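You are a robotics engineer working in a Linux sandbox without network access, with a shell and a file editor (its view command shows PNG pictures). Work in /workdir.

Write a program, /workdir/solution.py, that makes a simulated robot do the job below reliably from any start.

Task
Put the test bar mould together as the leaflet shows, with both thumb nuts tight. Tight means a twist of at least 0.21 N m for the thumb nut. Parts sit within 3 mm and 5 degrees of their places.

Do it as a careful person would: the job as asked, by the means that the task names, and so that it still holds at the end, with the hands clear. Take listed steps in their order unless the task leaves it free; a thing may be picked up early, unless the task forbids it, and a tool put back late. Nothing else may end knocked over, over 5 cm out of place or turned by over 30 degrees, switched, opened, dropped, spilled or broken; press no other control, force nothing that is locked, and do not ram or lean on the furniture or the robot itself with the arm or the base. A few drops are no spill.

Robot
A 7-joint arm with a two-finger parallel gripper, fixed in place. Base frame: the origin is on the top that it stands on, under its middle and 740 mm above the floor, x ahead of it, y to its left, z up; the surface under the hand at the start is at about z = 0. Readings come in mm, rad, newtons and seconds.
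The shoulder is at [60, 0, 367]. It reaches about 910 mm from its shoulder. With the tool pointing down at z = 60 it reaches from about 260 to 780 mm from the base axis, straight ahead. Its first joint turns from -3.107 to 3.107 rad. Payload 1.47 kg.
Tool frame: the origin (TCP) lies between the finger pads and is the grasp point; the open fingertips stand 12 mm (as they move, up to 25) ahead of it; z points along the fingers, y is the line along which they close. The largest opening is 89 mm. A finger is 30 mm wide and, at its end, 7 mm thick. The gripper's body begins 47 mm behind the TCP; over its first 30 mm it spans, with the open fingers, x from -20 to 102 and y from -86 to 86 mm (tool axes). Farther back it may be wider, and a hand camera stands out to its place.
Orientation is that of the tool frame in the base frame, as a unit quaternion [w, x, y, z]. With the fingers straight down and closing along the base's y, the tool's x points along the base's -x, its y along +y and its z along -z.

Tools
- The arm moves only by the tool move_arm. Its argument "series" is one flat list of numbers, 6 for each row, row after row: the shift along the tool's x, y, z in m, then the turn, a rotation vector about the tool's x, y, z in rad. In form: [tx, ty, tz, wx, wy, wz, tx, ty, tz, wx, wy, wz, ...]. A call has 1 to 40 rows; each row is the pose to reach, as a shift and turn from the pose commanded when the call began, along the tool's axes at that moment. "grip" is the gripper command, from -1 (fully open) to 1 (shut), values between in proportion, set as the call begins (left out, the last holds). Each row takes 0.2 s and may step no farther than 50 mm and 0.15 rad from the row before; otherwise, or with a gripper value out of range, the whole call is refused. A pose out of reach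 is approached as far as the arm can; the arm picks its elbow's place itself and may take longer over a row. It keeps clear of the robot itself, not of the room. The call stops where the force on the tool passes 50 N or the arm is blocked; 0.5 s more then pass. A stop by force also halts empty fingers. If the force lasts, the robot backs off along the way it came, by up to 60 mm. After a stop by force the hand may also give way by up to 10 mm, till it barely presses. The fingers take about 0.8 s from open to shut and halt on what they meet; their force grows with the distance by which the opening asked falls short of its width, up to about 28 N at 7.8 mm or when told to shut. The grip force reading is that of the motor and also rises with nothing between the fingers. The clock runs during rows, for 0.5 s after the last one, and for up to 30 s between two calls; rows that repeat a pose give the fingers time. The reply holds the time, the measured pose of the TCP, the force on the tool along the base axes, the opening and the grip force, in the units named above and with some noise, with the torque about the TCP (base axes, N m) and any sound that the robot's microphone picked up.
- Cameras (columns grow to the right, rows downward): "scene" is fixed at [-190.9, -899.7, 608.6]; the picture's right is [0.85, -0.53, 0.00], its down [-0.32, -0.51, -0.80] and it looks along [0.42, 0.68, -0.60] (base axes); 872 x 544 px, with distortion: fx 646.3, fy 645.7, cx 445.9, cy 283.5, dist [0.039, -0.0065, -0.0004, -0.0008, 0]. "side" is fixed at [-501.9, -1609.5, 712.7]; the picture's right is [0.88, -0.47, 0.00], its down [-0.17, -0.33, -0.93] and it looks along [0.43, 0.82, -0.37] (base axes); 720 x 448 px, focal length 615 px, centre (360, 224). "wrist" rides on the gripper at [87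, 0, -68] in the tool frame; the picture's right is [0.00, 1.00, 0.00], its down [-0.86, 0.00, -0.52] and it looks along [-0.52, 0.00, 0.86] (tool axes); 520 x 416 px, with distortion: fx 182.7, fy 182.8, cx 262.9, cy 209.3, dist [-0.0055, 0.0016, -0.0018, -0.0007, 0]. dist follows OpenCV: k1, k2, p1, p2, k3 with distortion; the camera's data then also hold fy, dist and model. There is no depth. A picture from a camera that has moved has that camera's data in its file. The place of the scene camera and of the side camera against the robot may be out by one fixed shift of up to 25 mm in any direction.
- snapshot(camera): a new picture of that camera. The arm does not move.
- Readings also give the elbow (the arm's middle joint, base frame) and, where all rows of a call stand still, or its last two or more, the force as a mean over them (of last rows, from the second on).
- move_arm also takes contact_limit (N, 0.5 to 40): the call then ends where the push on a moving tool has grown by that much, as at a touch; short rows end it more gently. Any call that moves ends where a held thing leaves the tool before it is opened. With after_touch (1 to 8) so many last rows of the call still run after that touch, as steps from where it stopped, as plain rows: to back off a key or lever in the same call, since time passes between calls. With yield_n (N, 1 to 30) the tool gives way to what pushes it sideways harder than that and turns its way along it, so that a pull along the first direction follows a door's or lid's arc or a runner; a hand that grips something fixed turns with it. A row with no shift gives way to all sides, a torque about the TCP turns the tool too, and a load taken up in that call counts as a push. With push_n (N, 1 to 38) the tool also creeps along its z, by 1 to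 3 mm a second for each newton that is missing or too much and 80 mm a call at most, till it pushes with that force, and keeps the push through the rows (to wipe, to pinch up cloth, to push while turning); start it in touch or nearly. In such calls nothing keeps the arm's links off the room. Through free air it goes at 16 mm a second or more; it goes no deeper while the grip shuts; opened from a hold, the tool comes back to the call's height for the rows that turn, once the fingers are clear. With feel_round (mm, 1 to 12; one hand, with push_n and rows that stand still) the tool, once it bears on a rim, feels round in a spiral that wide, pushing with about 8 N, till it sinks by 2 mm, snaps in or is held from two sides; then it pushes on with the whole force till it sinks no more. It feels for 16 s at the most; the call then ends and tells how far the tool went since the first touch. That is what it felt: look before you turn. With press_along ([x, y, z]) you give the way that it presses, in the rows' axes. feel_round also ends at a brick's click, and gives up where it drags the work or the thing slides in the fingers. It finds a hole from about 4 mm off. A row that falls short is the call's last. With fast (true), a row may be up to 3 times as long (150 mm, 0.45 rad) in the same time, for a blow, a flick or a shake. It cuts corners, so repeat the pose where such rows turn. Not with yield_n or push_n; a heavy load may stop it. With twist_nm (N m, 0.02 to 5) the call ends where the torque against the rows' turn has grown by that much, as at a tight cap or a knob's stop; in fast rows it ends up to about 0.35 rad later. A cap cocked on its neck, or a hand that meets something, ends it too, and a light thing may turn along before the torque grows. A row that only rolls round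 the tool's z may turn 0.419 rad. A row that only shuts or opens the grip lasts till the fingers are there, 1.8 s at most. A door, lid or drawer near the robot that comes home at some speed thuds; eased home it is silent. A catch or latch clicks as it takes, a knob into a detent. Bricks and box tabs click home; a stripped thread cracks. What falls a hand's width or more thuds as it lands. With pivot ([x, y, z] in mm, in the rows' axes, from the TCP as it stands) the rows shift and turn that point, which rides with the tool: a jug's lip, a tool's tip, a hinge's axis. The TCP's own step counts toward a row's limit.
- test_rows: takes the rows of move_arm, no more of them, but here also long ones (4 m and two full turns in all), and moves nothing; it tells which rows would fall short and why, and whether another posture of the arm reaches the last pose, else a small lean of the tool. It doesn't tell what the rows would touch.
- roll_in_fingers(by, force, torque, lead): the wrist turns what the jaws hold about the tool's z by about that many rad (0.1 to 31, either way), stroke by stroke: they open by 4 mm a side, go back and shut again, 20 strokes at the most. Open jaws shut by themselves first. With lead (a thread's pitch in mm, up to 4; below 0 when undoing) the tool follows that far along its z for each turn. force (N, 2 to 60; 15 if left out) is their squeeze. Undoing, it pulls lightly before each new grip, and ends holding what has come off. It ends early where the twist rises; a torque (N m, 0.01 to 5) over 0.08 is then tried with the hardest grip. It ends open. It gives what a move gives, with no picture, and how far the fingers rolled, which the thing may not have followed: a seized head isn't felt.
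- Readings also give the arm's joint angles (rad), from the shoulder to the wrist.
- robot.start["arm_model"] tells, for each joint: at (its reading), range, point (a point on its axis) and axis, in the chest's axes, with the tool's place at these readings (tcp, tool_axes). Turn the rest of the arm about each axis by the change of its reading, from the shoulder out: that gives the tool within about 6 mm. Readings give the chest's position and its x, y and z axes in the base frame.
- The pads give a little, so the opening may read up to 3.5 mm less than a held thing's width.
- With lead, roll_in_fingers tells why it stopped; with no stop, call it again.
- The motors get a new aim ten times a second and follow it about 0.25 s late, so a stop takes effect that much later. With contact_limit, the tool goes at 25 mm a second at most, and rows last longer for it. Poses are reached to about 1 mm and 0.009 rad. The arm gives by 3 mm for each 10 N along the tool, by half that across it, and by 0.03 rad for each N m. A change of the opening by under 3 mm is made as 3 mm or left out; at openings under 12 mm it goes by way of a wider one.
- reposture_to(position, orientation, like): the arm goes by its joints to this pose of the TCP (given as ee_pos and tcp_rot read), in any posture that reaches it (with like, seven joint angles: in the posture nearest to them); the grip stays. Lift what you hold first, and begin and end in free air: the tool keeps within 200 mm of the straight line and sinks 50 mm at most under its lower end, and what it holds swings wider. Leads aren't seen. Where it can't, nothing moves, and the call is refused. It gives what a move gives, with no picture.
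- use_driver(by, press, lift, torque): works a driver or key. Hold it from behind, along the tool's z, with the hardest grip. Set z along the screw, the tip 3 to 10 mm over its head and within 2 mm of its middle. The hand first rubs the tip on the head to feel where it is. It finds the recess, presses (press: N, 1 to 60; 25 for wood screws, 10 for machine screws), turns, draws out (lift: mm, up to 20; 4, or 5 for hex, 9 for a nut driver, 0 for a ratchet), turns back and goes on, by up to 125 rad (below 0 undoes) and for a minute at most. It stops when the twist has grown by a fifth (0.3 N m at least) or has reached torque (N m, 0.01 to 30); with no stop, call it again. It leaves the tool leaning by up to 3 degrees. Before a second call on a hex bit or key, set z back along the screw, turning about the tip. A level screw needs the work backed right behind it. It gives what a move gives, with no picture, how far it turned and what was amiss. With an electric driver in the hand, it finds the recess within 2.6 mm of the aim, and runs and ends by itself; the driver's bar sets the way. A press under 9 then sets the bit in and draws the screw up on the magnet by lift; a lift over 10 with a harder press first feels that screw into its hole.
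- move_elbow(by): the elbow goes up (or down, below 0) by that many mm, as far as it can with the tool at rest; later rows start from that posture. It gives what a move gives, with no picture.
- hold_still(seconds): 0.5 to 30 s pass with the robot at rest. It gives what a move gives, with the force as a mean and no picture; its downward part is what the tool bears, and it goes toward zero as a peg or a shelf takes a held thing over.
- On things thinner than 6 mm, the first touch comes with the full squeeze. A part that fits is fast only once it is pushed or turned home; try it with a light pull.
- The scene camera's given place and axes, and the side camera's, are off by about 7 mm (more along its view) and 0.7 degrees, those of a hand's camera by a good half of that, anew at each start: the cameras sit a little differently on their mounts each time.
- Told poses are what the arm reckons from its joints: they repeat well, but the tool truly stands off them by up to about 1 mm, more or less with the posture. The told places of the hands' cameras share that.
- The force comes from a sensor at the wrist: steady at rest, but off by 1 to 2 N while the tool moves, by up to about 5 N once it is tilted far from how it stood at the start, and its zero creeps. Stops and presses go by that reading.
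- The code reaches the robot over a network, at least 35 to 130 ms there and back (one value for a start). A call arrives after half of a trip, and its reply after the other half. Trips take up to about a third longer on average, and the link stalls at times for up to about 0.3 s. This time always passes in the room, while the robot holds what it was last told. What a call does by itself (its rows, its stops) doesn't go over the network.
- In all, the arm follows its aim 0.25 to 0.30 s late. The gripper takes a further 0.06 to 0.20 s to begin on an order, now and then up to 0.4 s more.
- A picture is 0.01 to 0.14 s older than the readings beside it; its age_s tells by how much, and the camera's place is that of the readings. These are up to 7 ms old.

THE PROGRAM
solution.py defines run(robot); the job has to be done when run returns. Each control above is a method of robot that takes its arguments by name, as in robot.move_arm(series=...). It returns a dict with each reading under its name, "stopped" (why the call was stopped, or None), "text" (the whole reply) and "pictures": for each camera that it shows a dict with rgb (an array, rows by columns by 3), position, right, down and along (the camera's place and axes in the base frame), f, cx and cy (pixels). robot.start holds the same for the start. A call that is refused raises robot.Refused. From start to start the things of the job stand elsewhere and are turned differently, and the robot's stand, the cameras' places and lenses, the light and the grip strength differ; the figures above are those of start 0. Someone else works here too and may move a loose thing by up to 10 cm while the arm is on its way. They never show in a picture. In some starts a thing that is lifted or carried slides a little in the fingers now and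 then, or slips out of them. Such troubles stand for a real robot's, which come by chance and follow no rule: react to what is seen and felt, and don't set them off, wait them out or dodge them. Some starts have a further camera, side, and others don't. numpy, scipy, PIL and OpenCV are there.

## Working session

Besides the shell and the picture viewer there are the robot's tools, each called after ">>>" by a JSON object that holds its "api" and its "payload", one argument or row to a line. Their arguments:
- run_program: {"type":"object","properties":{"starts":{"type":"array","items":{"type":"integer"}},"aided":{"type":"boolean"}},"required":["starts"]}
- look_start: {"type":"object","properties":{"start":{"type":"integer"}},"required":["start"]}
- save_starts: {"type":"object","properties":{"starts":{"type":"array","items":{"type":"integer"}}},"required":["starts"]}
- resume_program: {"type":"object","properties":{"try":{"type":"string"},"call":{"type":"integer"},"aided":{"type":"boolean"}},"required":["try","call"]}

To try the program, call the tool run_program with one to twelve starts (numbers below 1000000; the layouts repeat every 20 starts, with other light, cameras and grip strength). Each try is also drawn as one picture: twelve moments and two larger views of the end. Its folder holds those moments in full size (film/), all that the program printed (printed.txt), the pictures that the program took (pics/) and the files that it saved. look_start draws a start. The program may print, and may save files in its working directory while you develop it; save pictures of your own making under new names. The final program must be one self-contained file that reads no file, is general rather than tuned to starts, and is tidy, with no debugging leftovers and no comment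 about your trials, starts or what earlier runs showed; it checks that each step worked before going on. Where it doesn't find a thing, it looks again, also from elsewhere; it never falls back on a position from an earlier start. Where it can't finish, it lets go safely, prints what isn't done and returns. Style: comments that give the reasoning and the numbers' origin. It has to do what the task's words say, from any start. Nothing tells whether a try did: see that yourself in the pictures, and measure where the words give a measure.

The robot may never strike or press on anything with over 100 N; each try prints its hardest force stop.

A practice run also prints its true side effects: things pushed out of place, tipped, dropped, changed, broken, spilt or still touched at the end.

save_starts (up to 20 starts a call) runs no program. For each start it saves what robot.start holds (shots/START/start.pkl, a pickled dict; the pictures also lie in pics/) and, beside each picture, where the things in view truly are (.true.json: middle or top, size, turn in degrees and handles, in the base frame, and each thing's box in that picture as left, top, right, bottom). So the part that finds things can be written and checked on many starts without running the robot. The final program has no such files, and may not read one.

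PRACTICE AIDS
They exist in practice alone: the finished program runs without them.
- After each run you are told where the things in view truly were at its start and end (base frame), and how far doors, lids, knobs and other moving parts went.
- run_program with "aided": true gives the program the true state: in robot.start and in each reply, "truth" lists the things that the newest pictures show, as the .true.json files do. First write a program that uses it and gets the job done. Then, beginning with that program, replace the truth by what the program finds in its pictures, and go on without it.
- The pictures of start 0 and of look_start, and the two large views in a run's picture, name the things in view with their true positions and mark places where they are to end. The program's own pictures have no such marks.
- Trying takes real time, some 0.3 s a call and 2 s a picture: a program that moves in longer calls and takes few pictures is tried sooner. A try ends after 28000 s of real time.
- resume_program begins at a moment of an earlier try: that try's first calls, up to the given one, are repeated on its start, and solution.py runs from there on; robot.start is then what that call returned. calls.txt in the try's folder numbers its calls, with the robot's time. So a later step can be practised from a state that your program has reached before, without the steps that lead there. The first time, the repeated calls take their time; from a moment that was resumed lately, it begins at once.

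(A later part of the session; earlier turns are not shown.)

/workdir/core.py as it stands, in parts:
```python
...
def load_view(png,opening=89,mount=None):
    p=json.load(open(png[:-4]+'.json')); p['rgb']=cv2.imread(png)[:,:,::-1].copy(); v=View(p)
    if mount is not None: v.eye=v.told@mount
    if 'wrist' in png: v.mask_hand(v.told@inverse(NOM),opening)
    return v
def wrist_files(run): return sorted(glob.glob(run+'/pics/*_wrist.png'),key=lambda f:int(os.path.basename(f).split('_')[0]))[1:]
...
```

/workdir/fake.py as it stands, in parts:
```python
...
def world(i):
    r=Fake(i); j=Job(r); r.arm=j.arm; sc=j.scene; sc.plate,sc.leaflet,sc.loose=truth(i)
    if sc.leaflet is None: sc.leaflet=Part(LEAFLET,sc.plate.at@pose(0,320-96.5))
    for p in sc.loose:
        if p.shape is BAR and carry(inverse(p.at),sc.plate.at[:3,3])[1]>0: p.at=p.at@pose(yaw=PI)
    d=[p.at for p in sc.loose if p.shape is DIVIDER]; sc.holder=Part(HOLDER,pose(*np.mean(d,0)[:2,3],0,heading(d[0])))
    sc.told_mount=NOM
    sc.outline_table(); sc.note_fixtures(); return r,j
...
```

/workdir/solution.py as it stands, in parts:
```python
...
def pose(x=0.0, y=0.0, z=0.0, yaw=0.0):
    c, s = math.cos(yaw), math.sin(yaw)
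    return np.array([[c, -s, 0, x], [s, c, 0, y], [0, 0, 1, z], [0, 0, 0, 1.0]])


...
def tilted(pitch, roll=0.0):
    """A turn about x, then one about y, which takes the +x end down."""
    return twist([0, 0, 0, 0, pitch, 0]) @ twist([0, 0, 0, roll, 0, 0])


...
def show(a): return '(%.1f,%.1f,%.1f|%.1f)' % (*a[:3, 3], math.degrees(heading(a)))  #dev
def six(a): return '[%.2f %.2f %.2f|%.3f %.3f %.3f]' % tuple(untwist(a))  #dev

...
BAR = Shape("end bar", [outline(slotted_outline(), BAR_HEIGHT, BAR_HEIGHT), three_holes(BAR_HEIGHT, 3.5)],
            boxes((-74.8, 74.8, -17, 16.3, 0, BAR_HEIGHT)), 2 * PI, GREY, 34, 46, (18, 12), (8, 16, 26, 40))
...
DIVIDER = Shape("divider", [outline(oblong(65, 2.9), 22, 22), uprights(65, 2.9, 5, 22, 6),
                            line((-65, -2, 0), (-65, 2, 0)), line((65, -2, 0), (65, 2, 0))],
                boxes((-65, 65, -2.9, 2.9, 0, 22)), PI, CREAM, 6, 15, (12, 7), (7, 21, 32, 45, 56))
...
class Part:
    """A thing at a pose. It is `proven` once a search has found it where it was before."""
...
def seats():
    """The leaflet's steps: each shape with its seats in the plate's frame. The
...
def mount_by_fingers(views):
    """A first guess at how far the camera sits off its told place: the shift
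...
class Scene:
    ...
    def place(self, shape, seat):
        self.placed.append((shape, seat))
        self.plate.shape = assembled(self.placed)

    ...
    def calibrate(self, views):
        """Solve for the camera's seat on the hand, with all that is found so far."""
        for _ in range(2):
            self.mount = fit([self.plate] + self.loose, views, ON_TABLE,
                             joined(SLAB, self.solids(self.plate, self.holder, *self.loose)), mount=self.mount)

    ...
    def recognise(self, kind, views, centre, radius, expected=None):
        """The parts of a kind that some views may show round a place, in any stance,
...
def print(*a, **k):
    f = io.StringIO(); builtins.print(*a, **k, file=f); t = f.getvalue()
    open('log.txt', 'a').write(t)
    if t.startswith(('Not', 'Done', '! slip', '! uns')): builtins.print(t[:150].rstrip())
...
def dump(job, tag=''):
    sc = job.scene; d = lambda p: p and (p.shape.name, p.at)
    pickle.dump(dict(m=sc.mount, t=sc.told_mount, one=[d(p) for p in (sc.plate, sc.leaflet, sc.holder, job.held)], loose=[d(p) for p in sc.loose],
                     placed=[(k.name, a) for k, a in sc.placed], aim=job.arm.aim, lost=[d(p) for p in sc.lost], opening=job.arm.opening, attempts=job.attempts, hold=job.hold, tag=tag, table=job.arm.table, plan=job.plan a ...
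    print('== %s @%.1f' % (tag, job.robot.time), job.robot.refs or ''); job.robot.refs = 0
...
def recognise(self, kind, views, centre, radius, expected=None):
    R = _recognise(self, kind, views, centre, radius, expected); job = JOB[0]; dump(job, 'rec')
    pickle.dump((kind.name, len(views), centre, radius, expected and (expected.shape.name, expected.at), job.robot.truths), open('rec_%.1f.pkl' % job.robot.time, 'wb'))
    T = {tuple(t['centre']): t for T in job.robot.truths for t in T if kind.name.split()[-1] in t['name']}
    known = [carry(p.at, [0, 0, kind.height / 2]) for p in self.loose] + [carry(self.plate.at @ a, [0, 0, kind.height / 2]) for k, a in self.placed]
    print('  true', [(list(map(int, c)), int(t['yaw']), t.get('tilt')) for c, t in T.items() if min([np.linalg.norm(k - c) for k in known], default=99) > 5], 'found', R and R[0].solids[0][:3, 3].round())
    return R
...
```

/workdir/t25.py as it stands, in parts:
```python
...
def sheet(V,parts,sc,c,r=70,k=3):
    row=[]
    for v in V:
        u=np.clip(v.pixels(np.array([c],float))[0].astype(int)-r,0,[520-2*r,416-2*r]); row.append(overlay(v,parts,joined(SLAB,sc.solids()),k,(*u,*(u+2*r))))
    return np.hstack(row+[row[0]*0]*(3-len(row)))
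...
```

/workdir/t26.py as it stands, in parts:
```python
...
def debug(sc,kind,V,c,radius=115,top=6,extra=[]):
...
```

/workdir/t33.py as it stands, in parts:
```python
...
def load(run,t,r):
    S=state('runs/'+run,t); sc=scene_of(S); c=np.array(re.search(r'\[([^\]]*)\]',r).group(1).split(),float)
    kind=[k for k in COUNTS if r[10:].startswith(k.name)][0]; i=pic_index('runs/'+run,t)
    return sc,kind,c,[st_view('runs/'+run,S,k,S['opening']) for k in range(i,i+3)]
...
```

```bash
cd /workdir && python - >> solution.py <<'E'
import pickle,numpy as np
print('RANGE = %r'%np.array(pickle.load(open('shots/0/start.pkl','rb'))['arm_model']['range']).tolist())
E
tail -1 solution.py; cat > t64.py <<'E'
from fake import *
from t25 import sheet
from t26 import debug
run='runs/054_start234'; F=wrist_files(run)
r,j=world(14); sc=j.scene; sc.holder.at=pose(158,-289,0,math.radians(-107))
S=seats(); [sc.place(BAR,s) for s in S[0][1]]; [sc.place(DIVIDER,s) for s in S[1][1][:3]]
sc.loose=[p for p in sc.loose if p.shape not in (BAR,DIVIDER)]+[Part(DIVIDER,pose(158,-289,11.5,math.radians(-107)))]
V0=[load_view(f,89) for f in F[:3]]; sc.mount=mount_by_fingers(V0)
V=[load_view(f,15,sc.mount) for f in F[-12:]]; print([os.path.basename(f)[:3] for f in F[-12:]])
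keep=[copy.copy(p.at) for p in [sc.plate]+sc.loose]
sc.calibrate(V[-6:]); print(six(sc.mount),show(sc.plate.at))
pickle.dump((sc.mount,sc.plate.at,[(p.shape.name,p.at) for p in sc.loose]),open('t64.pkl','wb'))
rows=[]
for W in (V[-6:-3],V[-3:]):
    R=debug(sc,DIVIDER,W,(254,-236),115,6,extra=[(DIVIDER,pose(254,-236,13,math.radians(-97))@tilted(p)) for p in (0.2,-0.2)])
    sc.recognise(DIVIDER,W,np.array([254.,-236]),115,Part(DIVIDER,pose(240,-240,85,-1.7)))
    rows.append(sheet(W,R[:1],sc,(254,-236,24),100,2))
cv2.imwrite('v/a.png',np.vstack(rows))
E
timeout 200 python t64.py 2>&1 | cut -c1-220
```

```text
RANGE = [[-3.05433, 3.05433], [-2.02458, 2.05949], [-3.05433, 3.05433], [-0.05236, 3.15905], [-3.05433, 3.05433], [-1.65806, 3.10669], [-3.05433, 3.05433]]
['307', '309', '312', '316', '322', '324', '331', '335', '341', '344', '348', '353']
[5.12 -0.00 3.24|-0.009 0.012 -0.005] (240.5,-49.8,0.0|-90.0)
divider [ 254. -236.   13.] -> [254.64 -237.65 12.88|-0.173 -0.154 -1.693] e33 sh0.89 n161 gap-0.4 low-0.3 ov0.00 [-0.037  0.051  0.381]
divider [ 254. -236.   13.] -> [255.11 -234.64 12.60|0.187 0.123 -1.702] e-69 sh0.17 n132 gap-6.2 low-0.1 ov0.09 [-0.011  0.024  0.099]
divider [ 248. -233.   16.] -> [243.92 -235.66 17.77|0.339 0.590 1.318] e17 sh0.82 n134 gap2.4 low2.4 ov0.00 [-0.019  0.036  0.07 ]
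divider on its [ 323. -164.   31.] -> [321.65 -161.50 31.66|-0.410 0.448 -1.595] e-inf sh0.82 n97 gap-1.9 low25.6 ov0.00 [-0.005  0.056 -0.181]
divider [ 320. -161.   16.] -> [314.99 -163.13 16.83|-0.406 0.435 -1.615] e-inf sh0.86 n80 gap-2.8 low15.1 ov0.00 [-0.016  0.045 -0.191]
divider on its [ 290. -179.   51.] -> [288.86 -177.63 50.79|0.294 0.486 0.899] e9 sh0.79 n89 gap-3.1 low27.8 ov0.02 [-0.025  0.068  0.099]
recognise divider [ 254. -236.] 3 [('21', 'divider', '0.84', '[243.95 -236.25 17.60|0.318 0.578 1.334]')]
divider [ 254. -236.   13.] -> [255.77 -237.59 12.70|-0.139 -0.195 -1.688] e26 sh0.82 n193 gap-0.8 low-0.8 ov0.00 [-0.038  0.048  0.45 ]
divider [ 254. -236.   13.] -> [255.23 -236.00 13.42|0.164 0.136 -1.673] e-64 sh0.29 n163 gap-4.9 low1.2 ov0.06 [-0.017  0.023  0.282]
divider on its [ 368. -275.   71.] -> [374.65 -277.57 0.79|-0.000 -0.000 -1.698] e7 sh0.83 n40 gap-8.3 low0.8 ov0.16 [-0.029  0.064  0.342]
divider [ 368. -332.   11.] -> [365.54 -331.15 12.25|-0.549 0.607 -1.543] e-5 sh0.64 n96 gap-4.2 low9.3 ov0.18 [-0.03   0.057  0.134]
divider [ 368. -332.   13.] -> [365.02 -330.77 12.76|0.616 0.564 1.433] e-8 sh0.60 n96 gap-3.7 low10.1 ov0.15 [-0.026  0.062  0.169]
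divider on its [ 239. -143.    0.] -> [238.96 -142.39 -3.23|0.000 -0.000 -0.003] e-inf sh1.00 n2 gap-3.2 low-3.2 ov1.00 [nan nan nan]
recognise divider [ 254. -236.] 3 [('13', 'ts side', '0.95', '[376.94 -283.03 0.00|-0.000 -0.000 -1.649]'), ('13', 'ts side', '0.94', '[377.47 -275.05 0.07|-0.000 -0.000 -1.650]')]
```

>>> {"api": "resume_program", "payload": {
  "try": "054_start218",
  "call": 62,
  "aided": true
}}

```text
start 218: the program crashed; ended at 158 s after 8 calls; force stops 0; side effects: none; picture: runs/055_start218/film.png
truly, at the start (base frame, mm): slotted end bar middle [235.0, -92.0, 11.0], turned -96.0 degrees; clamp strap middle [264.0, 77.0, 5.0], turned -95.0 degrees; slotted end bar middle [285.0, 9.0, 11.0], turned -94.0 degrees; clamp strap middle [234.0, 144.0, 5.0], turned -86.0 degrees; divider strip middle [136.0, -499.0, 23.0], turned -79.0 degrees; divider strip middle [168.0, -493.0, 23.0], turned -79.0 degrees; divider strip middle [199.0, -486.0, 23.0], turned -79.0 degrees; divider strip middle [230.0, -480.0, 23.0], turned -79.0 degrees; divider strip middle [262.0, -473.0, 23.0], turned -79.0 degrees; stop block middle [153.0, -601.0, 19.0], turned -89.0 degrees; stop block middle [236.0, -637.0, 19.0], turned -117.0 degrees; stop block middle [193.0, -630.0, 19.0], turned -112.0 degrees; thumb nut middle [179.0, -687.0, 9.0], turned -80.0 degrees; thumb nut middle [377.0, -561.0, 9.0], turned -86.0 degrees; leaflet middle [535.0, -298.0, 133.0], turned -86.0 degrees; mould base plate middle [240.0, -250.0, 33.0], turned -90.0 degrees
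truly, at the end (base frame, mm): slotted end bar middle [235.0, -92.0, 11.0], turned -96.0 degrees; clamp strap middle [264.0, 77.0, 5.0], turned -95.0 degrees; slotted end bar middle [241.0, -173.0, 29.0], turned 89.0 degrees; clamp strap middle [234.0, 144.0, 5.0], turned -86.0 degrees; divider strip middle [136.0, -499.0, 23.0], turned -79.0 degrees; divider strip middle [168.0, -493.0, 23.0], turned -79.0 degrees; divider strip middle [199.0, -486.0, 23.0], turned -79.0 degrees; divider strip middle [230.0, -480.0, 23.0], turned -79.0 degrees; divider strip middle [262.0, -473.0, 23.0], turned -79.0 degrees; stop block middle [153.0, -601.0, 19.0], turned -89.0 degrees; stop block middle [236.0, -637.0, 19.0], turned -117.0 degrees; stop block middle [193.0, -630.0, 19.0], turned -112.0 degrees; thumb nut middle [179.0, -687.0, 9.0], turned -80.0 degrees; thumb nut middle [377.0, -561.0, 9.0], turned -86.0 degrees; mould base plate middle [240.0, -250.0, 33.0], turned -90.0 degrees; leaflet middle [535.0, -298.0, 133.0], turned -86.0 degrees
start [-1.47  0.08  0.92  2.96  1.16  0.01  1.46] [ 248. -175.   83.] [107. -50. 657.] [-1.  -0.6 -0.7] 45.6 stopped in row 5: the arm was blocked (arm near the robot's body); the commanded pose is now the measured one 
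time_s: 153.6
ee_pos: [247.6, -175.4, 83.3]
tcp_rot: [0.075, 0.022, 0.997, -0.002]
force: [-1.0, -0.6, -0.7]
torque: [0.1, -0.16, 0.02]
finger_gap: 45.6
grasp_force: 0.1
joint angles: [-1.471, 0.077, 0.915, 2.958, 1.161, 0.012, 1.464]
elbow: [107.0, -49.9, 656.9]
joints allow a turn about the tool's z of: [1.571, 0.0]
chest position: [-0.1, 0.2, 367.1]
chest axes: [[1.0, 0.0, 0.0], [0.0, 1.0, 0.0]
every row is in reach
elbow [-1.47  0.08  0.92  2.96  1.16  0.01  1.46] [ 247. -175.   83.] [107. -51. 657.] [-0.6 -0.2 -0.5] 45.6 None 
time_s: 154.8
ee_pos: [247.4, -175.2, 82.9]
tcp_rot: [0.075, 0.022, 0.997, -0.002]
force: [-0.6, -0.2, -0.5]
torque: [0.04, -0.12, 0.01]
finger_gap: 45.6
grasp_force: 0.1
joint angles: [-1.471, 0.08, 
every row is in reach
elbow [-1.47  0.08  0.92  2.96  1.16  0.01  1.46] [ 247. -175.   83.] [107. -51. 657.] [-0.6 -0.1 -0.5] 45.6 None 
time_s: 155.9
ee_pos: [247.4, -175.3, 83.0]
tcp_rot: [0.075, 0.022, 0.997, -0.002]
force: [-0.6, -0.1, -0.5]
torque: [0.02, -0.11, 0.01]
finger_gap: 45.6
grasp_force: 0.1
joint angles: [-1.471, 0.08, 
every row is in reach
elbow [-1.47  0.08  0.92  2.96  1.16  0.01  1.46] [ 247. -175.   83.] [107. -51. 657.] [-0.7 -0.3 -0.7] 45.6 None 
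time_s: 157.1
ee_pos: [247.3, -175.2, 82.9]
tcp_rot: [0.075, 0.022, 0.997, -0.002]
force: [-0.7, -0.3, -0.7]
torque: [0.05, -0.13, 0.02]
finger_gap: 45.6
grasp_force: 0.0
joint angles: [-1.471, 0.08, 
every row is in reach
up [-1.46  0.07  0.91  2.96  1.16  0.02  1.47] [ 248. -175.   84.] [107. -48. 657.] [-0.5  0.  -0.9] 45.6 stopped in row 2: the arm was blocked (arm near the robot's body); the commanded pose is now the measured one 
Traceback (most recent call last):
  File "solution.py", line 2389, in run
    raise SystemError('probe')
SystemError: probe
```

```bash
cd /workdir; ls src; wc -l src/*; cat final.sh build.sh; cat src/b_robot.py
```

```text
a_geom.py
b_robot.py
c_parts.py
d_see.py
e_scene.py
f_plan.py
g_job.py
   175 src/a_geom.py
   409 src/b_robot.py
   223 src/c_parts.py
   369 src/d_see.py
   444 src/e_scene.py
   209 src/f_plan.py
   488 src/g_job.py
  2317 total
#!/bin/bash
# release build: the sources without their development lines
python3 - <<'P'
import glob,re
t=''.join(open(f).read() for f in sorted(glob.glob('/workdir/src/[a-y]_*.py')))
t=re.sub(r'(?s)#dev-begin.*?#dev-end\n','',t)
t='\n'.join(l for l in t.split('\n') if not l.rstrip().endswith('#dev'))
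t=re.sub(r'\n{4,}','\n\n\n',t).rstrip()+'\n'
t=re.sub(r'([^\n])\n\n(# -{20})',r'\1\n\n\n\2',t)
open('/workdir/%s'%__import__('os').environ.get('OUT','solution.py'),'w').write(t)
P
python3 -m py_compile ${OUT:-solution.py} && wc -l ${OUT:-solution.py}
#!/bin/bash
# usage: build.sh [-r TRY TIME] [extra dev files]   development build
R=""; if [ "$1" == "-r" ]; then R=$2; T=$3; shift 3; fi
cat src/[a-y]_*.py dev_run.py > solution.py
if [ -n "$R" ]; then python3 - "$R" "$T" >> solution.py <<'P'
import sys,base64,pickle,glob,numpy as np
r=glob.glob('runs/%s*'%sys.argv[1])[0]
print('STATE = %r'%base64.b64encode(open('%s/state_%s.pkl'%(r,sys.argv[2]),'rb').read()))
print('RANGE = %r'%np.array(pickle.load(open('shots/0/start.pkl','rb'))['arm_model']['range']).tolist())
print(r,[l.strip() for l in open(r+'/calls.txt') if abs(float(l.split()[1])-float(sys.argv[2]))<0.11],file=sys.stderr)
P
fi
[ $# -gt 0 ] && cat "$@" >> solution.py; python3 -m py_compile solution.py && wc -l solution.py

# ----------------------------------------------------------------- the robot

SHOULDER, REACH = np.array([60.0, 0.0, 367.0]), 910.0
# Link lengths as robot.start["arm_model"] gives them: shoulder to elbow, elbow
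# to wrist, wrist to TCP, each in the frame of the joint before it.
UPPER_ARM = np.array([52.5, 0.0, 293.0])
FOREARM = np.array([-77.5, 0.0, 342.5])
WRIST_TO_TCP = np.array([-76.0, 0.0, 247.0])
# The stand's slab overhangs the table, and a post rises from its back corner.
SLAB = boxes((-140, 139, -131, 218, 68, 100))
POST_AT = np.array([-105.0, 185.0])
FOREARM_BOX = boxes((-130, -25, -55, 55, 0, 392))
FOREARM_AXIS = np.linspace(FOREARM * [1, 0, 0.25], FOREARM, 4)
FULL_OPENING = 89.0
# The opening may read this much less than a held thing's width.
PAD_GIVE = 3.5
# The gripper's outline in the tool frame, as test_rows reckons with it.
BODY = boxes((-24, 24, -52, 52, -72, -47), (-38, 38, -53, 53, -160, -72),
             (-56, -38, -18, 18, -128, -72), (-48, 48, -48, 48, -295, -160))
CAMERA = boxes((68, 109, -16, 16, -105, -60), (38, 90, -8, 8, -130, -85))


def tip_ahead(opening):
    """How far the fingertips stand ahead of the TCP: they swing on 55 mm links,
    from 12 mm when fully open to 25 mm."""
    return math.sqrt(55 ** 2 - (opening / 2 - 9) ** 2) - 30.0


def finger_boxes(opening):
    half, tip, spans = opening / 2, tip_ahead(opening), []
    for side in (-1, 1):
        spans += [(-15, 15, side * half, side * (half + 8), tip - 7, tip),
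                  (-15, 15, side * half, side * (half + 13), -10, tip - 7),
                  (-15, 15, side * half, side * (half + 21), -20, -10),
                  (-17, 17, side * half * 0.8, side * (40 + 0.27 * opening), -30, -20),
                  (-17, 17, side * half * 0.6, side * (55 + 0.38 * opening), -100, -30)]
    return boxes(*spans)


def hand_boxes(*openings):
    return joined(BODY, CAMERA, *map(finger_boxes, openings))


def stand_boxes(tool):
    """The slab, and the arm's round column as a box that faces the tool."""
    towards = math.atan2(tool[1, 3], tool[0, 3] - SHOULDER[0])
    return joined(SLAB, pose(*SHOULDER[:2], 0, towards) @ boxes((-60, 66, -52, 52, 100, 440)))


def about(axis, angles):
    """Rotation matrices about y (axis 1) or z (axis 2) for an array of angles."""
    angles = np.asarray(angles, float)
    i, j = (axis + 1) % 3, (axis + 2) % 3
    out = np.zeros(angles.shape + (3, 3))
    out[..., axis, axis] = 1
    out[..., i, i] = out[..., j, j] = np.cos(angles)
    out[..., j, i] = np.sin(angles)
    out[..., i, j] = -np.sin(angles)
    return out


def forward(q):
    """Poses of the tool and of the forearm (at the elbow) for rows of joint angles."""
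    upper = about(2, q[:, 0]) @ about(1, q[:, 1]) @ about(2, q[:, 2])
    fore = upper @ about(1, q[:, 3])
    wrist = fore @ about(2, q[:, 4]) @ about(1, q[:, 5])
    tool, forearm = np.tile(np.eye(4), (2, len(q), 1, 1))
    forearm[:, :3, :3], forearm[:, :3, 3] = fore, SHOULDER + upper @ UPPER_ARM
    tool[:, :3, :3] = wrist @ about(2, q[:, 6] + PI)
    tool[:, :3, 3] = forearm[:, :3, 3] + fore @ FOREARM + wrist @ WRIST_TO_TCP
    return tool, forearm


def postures(tool, limits, fixtures):
    """All postures that reach a tool pose with the forearm clear of some fixtures, and a cost
    for each. The last joint is the free one: given its angle, the other six follow in closed form."""
    q7 = np.arange(limits[6, 0], limits[6, 1], 0.02)
    wrist = tool[:3, :3] @ about(2, -q7 - PI)
    span = tool[:3, 3] - wrist @ WRIST_TO_TCP - SHOULDER
    upper_len, fore_len = np.linalg.norm(UPPER_ARM), np.linalg.norm(FOREARM)
    bend = ((span ** 2).sum(1) - upper_len ** 2 - fore_len ** 2) / (2 * upper_len * fore_len)
    q4 = np.arccos(np.clip(bend, -1, 1)) + math.acos(UPPER_ARM @ FOREARM / (upper_len * fore_len))
    in_fore = about(1, -q4) @ UPPER_ARM + FOREARM
    in_wrist = np.einsum('nij,ni->nj', wrist, span)
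    sine = -in_wrist[:, 1] / in_fore[:, 0]
    real = (np.abs(bend) < 1) & (np.abs(sine) < 1)
    found = []
    for q5 in (np.arcsin(np.clip(sine, -1, 1)), PI - np.arcsin(np.clip(sine, -1, 1))):
        q6 = (np.arctan2(in_fore[:, 0] * np.cos(q5), in_fore[:, 2])
              - np.arctan2(in_wrist[:, 0], in_wrist[:, 2]))
        upper = wrist @ about(1, -q6) @ about(2, -q5) @ about(1, -q4)
        for sign in (1, -1):
            found.append(np.c_[np.arctan2(sign * upper[:, 1, 2], sign * upper[:, 0, 2]),
                               sign * np.arccos(np.clip(upper[:, 2, 2], -1, 1)),
                               np.arctan2(sign * upper[:, 2, 1], -sign * upper[:, 2, 0]),
                               q4, q5, q6, q7][real])
    q = (np.concatenate(found) + PI) % (2 * PI) - PI
    room = np.minimum(q - limits[:, 0], limits[:, 1] - q)
    q, room = q[room.min(1) > 0.045], room[room.min(1) > 0.045]
    forearms = forward(q)[1]
    elbow = forearms[:, :3, 3]
    to_fixtures = distances(elbow[:, None] + FOREARM_AXIS @ forearms[:, :3, :3].transpose(0, 2, 1), fixtures).min(1)
    bulge = SHOULDER + 75 * np.c_[-np.sin(q[:, 0]), np.cos(q[:, 0]), np.zeros(len(q))]
    housing = carry(tool, [(0, 0, z) for z in (-130, -210, -290)])
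    to_housing = np.linalg.norm(bulge[:, None] - housing, axis=2).min(1)
    # Wanted: room in every joint, little twist, the shoulder's bulge away from the
    # wrist, room for the forearm (60 mm thick round its axis, 100 at its motors), and
    # the elbow high, clear of the post and not swung back (a wall may be near).
    cost = (np.maximum(0, 1 - room / [0.3, 0.3, 0.3, 0.15, 0.3, 0.3, 0.35]) ** 2 @ [3, 3, 3, 10, 3, 3, 3]
            + 0.5 * q[:, 2] ** 2 + 0.08 * q[:, 4] ** 2 + (np.maximum(0, 180 - to_housing) / 22) ** 2
            + (np.maximum(0, 120 - to_fixtures) / 18) ** 2 + (np.maximum(0, 430 - elbow[:, 2]) / 70) ** 2
            + (np.maximum(0, 190 - np.linalg.norm(elbow[:, :2] - POST_AT, axis=1)) / 40) ** 2
            + 3 * np.maximum(0, -q[:, 1] - 0.5) ** 2 + 4 * np.maximum(0, 0.45 - q[:, 3]) + 1.5 * (q[:, 5] < 0))
    usable = (cost < cost.min(initial=math.inf) + 15) & (to_fixtures > 60)
    return q[usable], cost[usable]


def postures_along(tools, limits, fixtures):
    """The postures for the first of some tool poses, each with the highest cost that
    it meets in going straight on through the others. On a straight line the robot
    moves its joints as little as it can, so each step leads to the nearest posture."""
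    first, cost = postures(tools[0], limits, fixtures)
    q = first
    for tool in steps_through(tools, 28, 0.4):
        further, strain = postures(tool, limits, fixtures)
        if not len(further) or not len(first):
            return first[:0], cost[:0]
        leaps = cdist(q, further)
        nearest = leaps.argmin(1)
        # A leap means a singular posture or a joint at its end.
        q, cost = further[nearest], np.maximum(cost, strain[nearest] + (np.maximum(0, leaps.min(1) - 0.45) / 0.18) ** 2)
    return first, cost


def sweep(start, end):
    return np.linspace(start, end, int(np.abs(end - start).max() / 0.08) + 3)


def thinned(q, cost, spacing, most):
    """The cheapest of some postures that lie a spacing apart, and their costs."""
    chosen, left = [], cost.copy()
    while len(chosen) < most and (left < math.inf).any():
        chosen.append(left.argmin())
        left[np.abs(q - q[chosen[-1]]).max(1) < spacing] = math.inf
    return q[chosen], cost[chosen]


class Trip:
    """Finds a way through free air, as joint sweeps from posture to posture. Close to
    its column the arm is folded tight and can't turn the wrist over, so the way may
    have to lead out and back. In case a load slips, it is kept level, low and over the table."""

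    # What a radian of each joint counts for in a way's length.
    WEIGHTS = np.array([1.2, 1.2, 0.8, 1.0, 0.7, 0.8, 0.4])

    def __init__(self, arm, obstacles):
        self.arm, self.obstacles, self.carried, self.loaded = arm, obstacles, arm.carried(), len(arm.load) > 0
        self.refused, self.random = np.zeros((0, 7)), np.random.default_rng(0)

    def gap(self, tool):
        return clearance(tool @ self.carried, joined(self.obstacles, stand_boxes(tool)), 12)

    def overhang(self, tool):
        """How far the tool is outside the area that is known to be table."""
        return -cv2.pointPolygonTest(self.arm.table, tool[:2, 3].tolist(), True) if self.loaded else 0

    def clear(self, tools):
        """Whether a path of tool poses keeps 8 mm off everything, or as far as at its
        ends. From an end that seems to be inside something, it has 40 mm to get out."""
        needs = np.full(len(tools), 8.0)
        for end in tools[[0, -1]]:
            gap, away = self.gap(end), np.linalg.norm(tools[:, :3, 3] - end[:3, 3], axis=1)
            needs = np.minimum(needs, gap - 1 + max(0, -gap) * away / 40)
        return all(self.gap(tool) > need for tool, need in zip(tools[1:-1], needs[1:-1]))

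    def passable(self, start, end):
        path = sweep(start, end)
        tools, forearms = forward(path)
        lean, height = np.arccos(np.clip(-tools[:, 2, 2], -1, 1)), tools[:, 2, 3]
        overhang = np.maximum(0, [self.overhang(tool) for tool in tools])
        limits = (0.2, 40, 20) if self.loaded else (0.7, 200, 1)
        excess = [values.max() - values[[0, -1]].max() for values in (lean, height, overhang)]
        return (np.less(excess, limits).all() and cdist(path[1:], self.refused, "chebyshev").min(initial=1) > 0.15
                and clearance(forearms @ FOREARM_BOX, self.obstacles, 1) > 0 and self.clear(tools))

    def stations(self, goal, count, spread):
        """Postures scattered round the way to a goal, and their costs."""
        ends = [self.arm.aim, goal]
        tilts = [inverse(levelled(end)) @ end for end in ends]
        polar = np.array([(math.hypot(x, y), math.atan2(y, x), lowest(end @ self.carried))
                          for end in ends for x, y in [end[:2, 3] - SHOULDER[:2]]])
        for share, yaw, noise in zip(*self.random.random((2, count)), self.random.normal(0, spread, (count, 3))):
            radius, bearing, height = (1 - share) * polar[0] + share * polar[1]
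            place = pose(*SHOULDER[:2], 0, bearing) @ pose(radius + noise[0] + spread / 2, noise[1], 0, 2 * PI * yaw)
            lift = abs(noise[2]) / (4 if self.loaded else 1)
            tool = at_height(place @ blend(*tilts, share), self.carried, height + lift)
            if self.overhang(tool) < 20 and self.gap(tool) > 10:
                q, cost = thinned(*postures(tool, self.arm.limits, self.arm.fixtures), 0.6, 8)
                yield from zip(q, cost + self.loaded * lift / 15)

    def shortest(self, q, cost, ends):
        """The best path from the first of some postures to one of the next `ends`, or
        None. A sweep between neighbours is checked only when a path needs it."""
        near = cKDTree(q * self.WEIGHTS).query(q * self.WEIGHTS, min(22, len(q)))[1]
        pairs = np.vstack([np.c_[np.repeat(near[:, 0], near.shape[1]), near.ravel()],
                           [(0, k + 1) for k in range(ends)]])
        first, second = np.unique(np.sort(pairs), axis=0).T
        spans = np.linalg.norm((q[first] - q[second]) * self.WEIGHTS, axis=1)
        lengths = 0.1 + spans * (1 + 0.1 * (cost[first] + cost[second]))
        graph, passed = csr_matrix((lengths, (first, second)), (len(q), len(q))), set()
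        for _ in range(200):
            totals, before = dijkstra(graph, directed=False, indices=0, return_predecessors=True)
            path = [1 + np.argmin((totals + 2 * cost)[1:ends + 1])]
            if totals[path[0]] == math.inf:
                break
            while path[0]:
                path.insert(0, before[path[0]])
            for edge in (tuple(sorted(pair)) for pair in zip(path, path[1:])):
                if edge not in passed and not self.passable(*q[list(edge)]):
                    graph[edge] = math.inf
                    break
                passed.add(edge)
            else:
                return list(q[path])
        return None

    def plan(self, line):
        """The postures to go through to the start of a line of poses, or None. The
        search begins with direct sweeps to the best postures, and widens."""
        ends, strain = self.arm.choices(line)
        strain[cdist(ends, self.refused, "chebyshev").min(1, initial=1) < 0.2] = math.inf
        ends, strain = thinned(ends, strain, 0.35, 16)
        stations = []
        for count, spread, leeway in ((0, 0, 0.7), (80, 35, 1.5), (160, 70, 3), (320, 120, 6)) if len(ends) else ():
            stations += self.stations(line[0], count, spread)
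            good = [pair for pair in zip(ends, strain) if pair[1] < strain[0] + leeway]
            path = self.shortest(*map(np.array, zip((self.arm.joints, 0.0), *good, *stations)), len(good))
            if path:
                # Corners are cut where a longer sweep is clear too.
                kept = [0]
                while kept[-1] < len(path) - 1:
                    kept.append(next(k for k in range(len(path) - 1, 0, -1)
                                     if k == kept[-1] + 1 or self.passable(path[kept[-1]], path[k])))
                if count: print('trip', count, len(path), len(kept), '%.1f' % (strain[np.abs(ends - path[-1]).sum(1).argmin()] - strain[0]))  #dev
                return [path[k] for k in kept[1:]]
        return None


class Arm:
    """Moves in the base frame. `aim` is the pose last commanded, `tool` the one read,
    `load` the boxes of what is held, in the tool frame, and `width` its width.
    `shunned` lists postures from which the arm could not go on. `table` is the
    outline of what is known to be table, `fixtures` the boxes that the forearm may meet."""

    def __init__(self, robot):
        self.robot = robot
        self.limits = np.array(robot.start["arm_model"]["range"], float)
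        self.load, self.width, self.shunned, self.table, self.fixtures = boxes(), 0.0, [], None, SLAB
        self.read(robot.start)
        self.aim, self.adrift = self.tool, False

    def read(self, reply):
        self.tool = np.eye(4)
        self.tool[:3, :3] = Rotation.from_quat(np.roll(reply["tcp_rot"], -1)).as_matrix()
        self.tool[:3, 3] = reply["ee_pos"]
        self.joints = np.array(reply["joint angles"], float)
        self.force = np.array(reply["force"], float)
        self.torque = np.array(reply["torque"], float)
        self.opening = reply["finger_gap"]
        self.stopped = reply["stopped"]
        if self.has_lost_load():
            self.aim, self.adrift = self.tool, True
            raise Setback("the part has left the fingers")

    def has_lost_load(self):
        return self.opening < self.width - PAD_GIVE

    def carried(self):
        return joined(hand_boxes(self.opening), self.load)

    def series(self, rows):
        units = [1e-3, 1e-3, 1e-3, 1, 1, 1]
        return [float(v) for row in rows for v in untwist(inverse(self.aim) @ row) * units]

    def move(self, *goals, step=30.0, turn=0.13, opening=None, **options):
        """Straight lines through the goals, a step or a turn every 0.2 s; True if
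        nothing stopped the call."""
        rows = steps_through([self.aim, *goals], step, turn)
        if opening is not None:
            options["grip"] = float(np.clip(1 - 2 * opening / FULL_OPENING, -1, 1))
        # A call's rows are turns from its start, which have to keep under half a turn.
        most = min(36, int(3.1 / turn))
        while rows:
            now, rows = rows[:most], rows[most:]
            self.read(self.robot.move_arm(series=self.series(now), **options))
            if self.stopped:
                self.aim = self.aim_after_stop(now[-1])
                return False
            self.aim = now[-1]
            force = np.linalg.norm(self.force)
            lag = max(distance(self.aim, self.tool) / 6, angle_between(self.aim, self.tool) / 0.05)
            if self.adrift:
                self.aim, self.adrift = self.tool, opening is None
            # A row that falls short ends the call without a stop. A light load makes the tool lag a little.
            elif lag > 1 + min(force, 12) / 12:
                print('SHORT', self.joints.round(2), six(inverse(self.aim) @ self.tool), self.force)  #dev
                # If instead it gave way to something, which takes 20 N, the aim stands.
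                if force < 16:
                    self.aim = self.tool
                    self.shunned.append(self.joints)
                raise Setback("the arm fell short of a pose")
        return True

    def aim_after_stop(self, goal):
        way = goal[:3, 3] - self.aim[:3, 3]
        if "row's line" not in self.stopped or np.linalg.norm(way) < 0.01:
            return self.tool
        return blend(self.aim, goal, way @ (self.tool[:3, 3] - self.aim[:3, 3]) / (way @ way))

    def grip(self, opening):
        self.move(self.aim, opening=opening)

    def feel(self, radius, push):
        """Press straight down and feel round for a hole."""
        self.read(self.robot.move_arm(series=[0.0] * 18, push_n=push, feel_round=radius,
                                      press_along=(-self.aim[2, :3]).tolist()))
        # The pose now commanded shows only once the fingers have let go.
        self.aim, self.adrift = self.tool, True

    def strain(self, *tools):
        """The cost of the best posture for going straight through some poses;
        infinite if one is out of reach."""
        return postures_along(tools, self.limits, self.fixtures)[1].min(initial=math.inf)

    def verdict(self, *goals):
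        return self.robot.test_rows(series=self.series(goals))["text"]

    def can_move(self, *goals):
        """The robot's own word on whether it gets there in straight lines."""
        return "every row is in reach" in self.verdict(*goals)

    def allows(self, tool):
        """Its word on whether some posture holds this pose clear of itself."""
        verdict = self.verdict(tool)
        return "every row is in reach" in verdict or "another posture" in verdict

    def choices(self, line):
        """The postures to begin a line of poses with, and their costs."""
        q, cost = postures_along(line, self.limits, self.fixtures)
        for joints in self.shunned:
            cost[np.abs(q - joints)[:, :6].max(1) < 0.6] += 6
        return q, cost

    def travel(self, obstacles, goal, *onward):
        """Go through free air, and arrive in a posture from which the arm can go
        straight on through the onward poses."""
        line, trip = [goal, *onward], Trip(self, obstacles)
        q, cost = self.choices(line)
        # A short way is gone straight, if the present posture is about as good as any.
        if (len(q) and distance(self.aim, goal) < 60 and angle_between(self.aim, goal) < 0.2
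                and cost[np.linalg.norm(q - self.joints, axis=1).argmin()] < cost.min() + 2 and self.slide(trip, line)):
            return
        for _ in range(8):
            path = trip.plan(line)
            if path is None:
                break
            if all(self.follow(trip, posture) for posture in path):
                if not onward or self.can_move(*onward):
                    return
                print('SHUN', self.joints.round(1), self.verdict(*onward)[30:130])  #dev
                self.shunned.append(self.joints)
                trip.refused = np.vstack([trip.refused, path[-1]])
            elif distance(self.aim, goal) < 120 and self.slide(trip, line):
                return
        print('joints', self.joints.round(2))  #dev
        raise Setback("no clear way to %s" % goal[:3, 3].round())

    def slide(self, trip, line):
        """Go straight to the start of a line, if that is clear and the robot says that it can go on."""
        tools = np.array([blend(self.aim, line[0], share) for share in np.linspace(0, 1, 9)])
        return trip.clear(tools) and self.can_move(*line) and self.move(line[0], step=15)

    def follow(self, trip, posture):
        """Sweep to a posture in pieces, so that the robot keeps to the way that was
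        checked; False if it refuses one. With a load, it takes no piece that tips
        the tool by over 0.35 rad. A piece lasts about a second, so loaded ones are
        kept to 55 mm: a part that falls at that pace doesn't tumble far."""
        path = np.linspace(self.joints, posture, 200)
        tools = forward(path)[0]
        tipping, length = (np.linalg.norm(np.diff(row, axis=0), axis=1) for row in (tools[:, 2, :3], tools[:, :3, 3]))
        pace = np.abs((path[1] - path[0]) * Trip.WEIGHTS).max() / (0.6 if trip.loaded else 1.5)
        progress = np.cumsum(np.maximum(np.maximum(tipping / 0.3, pace), trip.loaded * length / 55))
        count = math.ceil(progress[-1])
        for k in [*np.searchsorted(progress, progress[-1] * np.arange(1, count) / count) + 1, -1]:
            try:
                self.go(tools[k], path[k])
            except self.robot.Refused:
                trip.refused = np.vstack([trip.refused, path[k]])
                return False
        return True

    def go(self, goal, posture):
        turn = np.roll(Rotation.from_matrix(goal[:3, :3]).as_quat(), 1)
        self.read(self.robot.reposture_to(position=goal[:3, 3].tolist(), orientation=turn.tolist(),
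                                          like=posture.tolist()))
        self.aim, self.adrift = self.tool if self.stopped else goal, False
        if self.stopped:
            raise Setback("stopped on the way: %s" % self.stopped)
```

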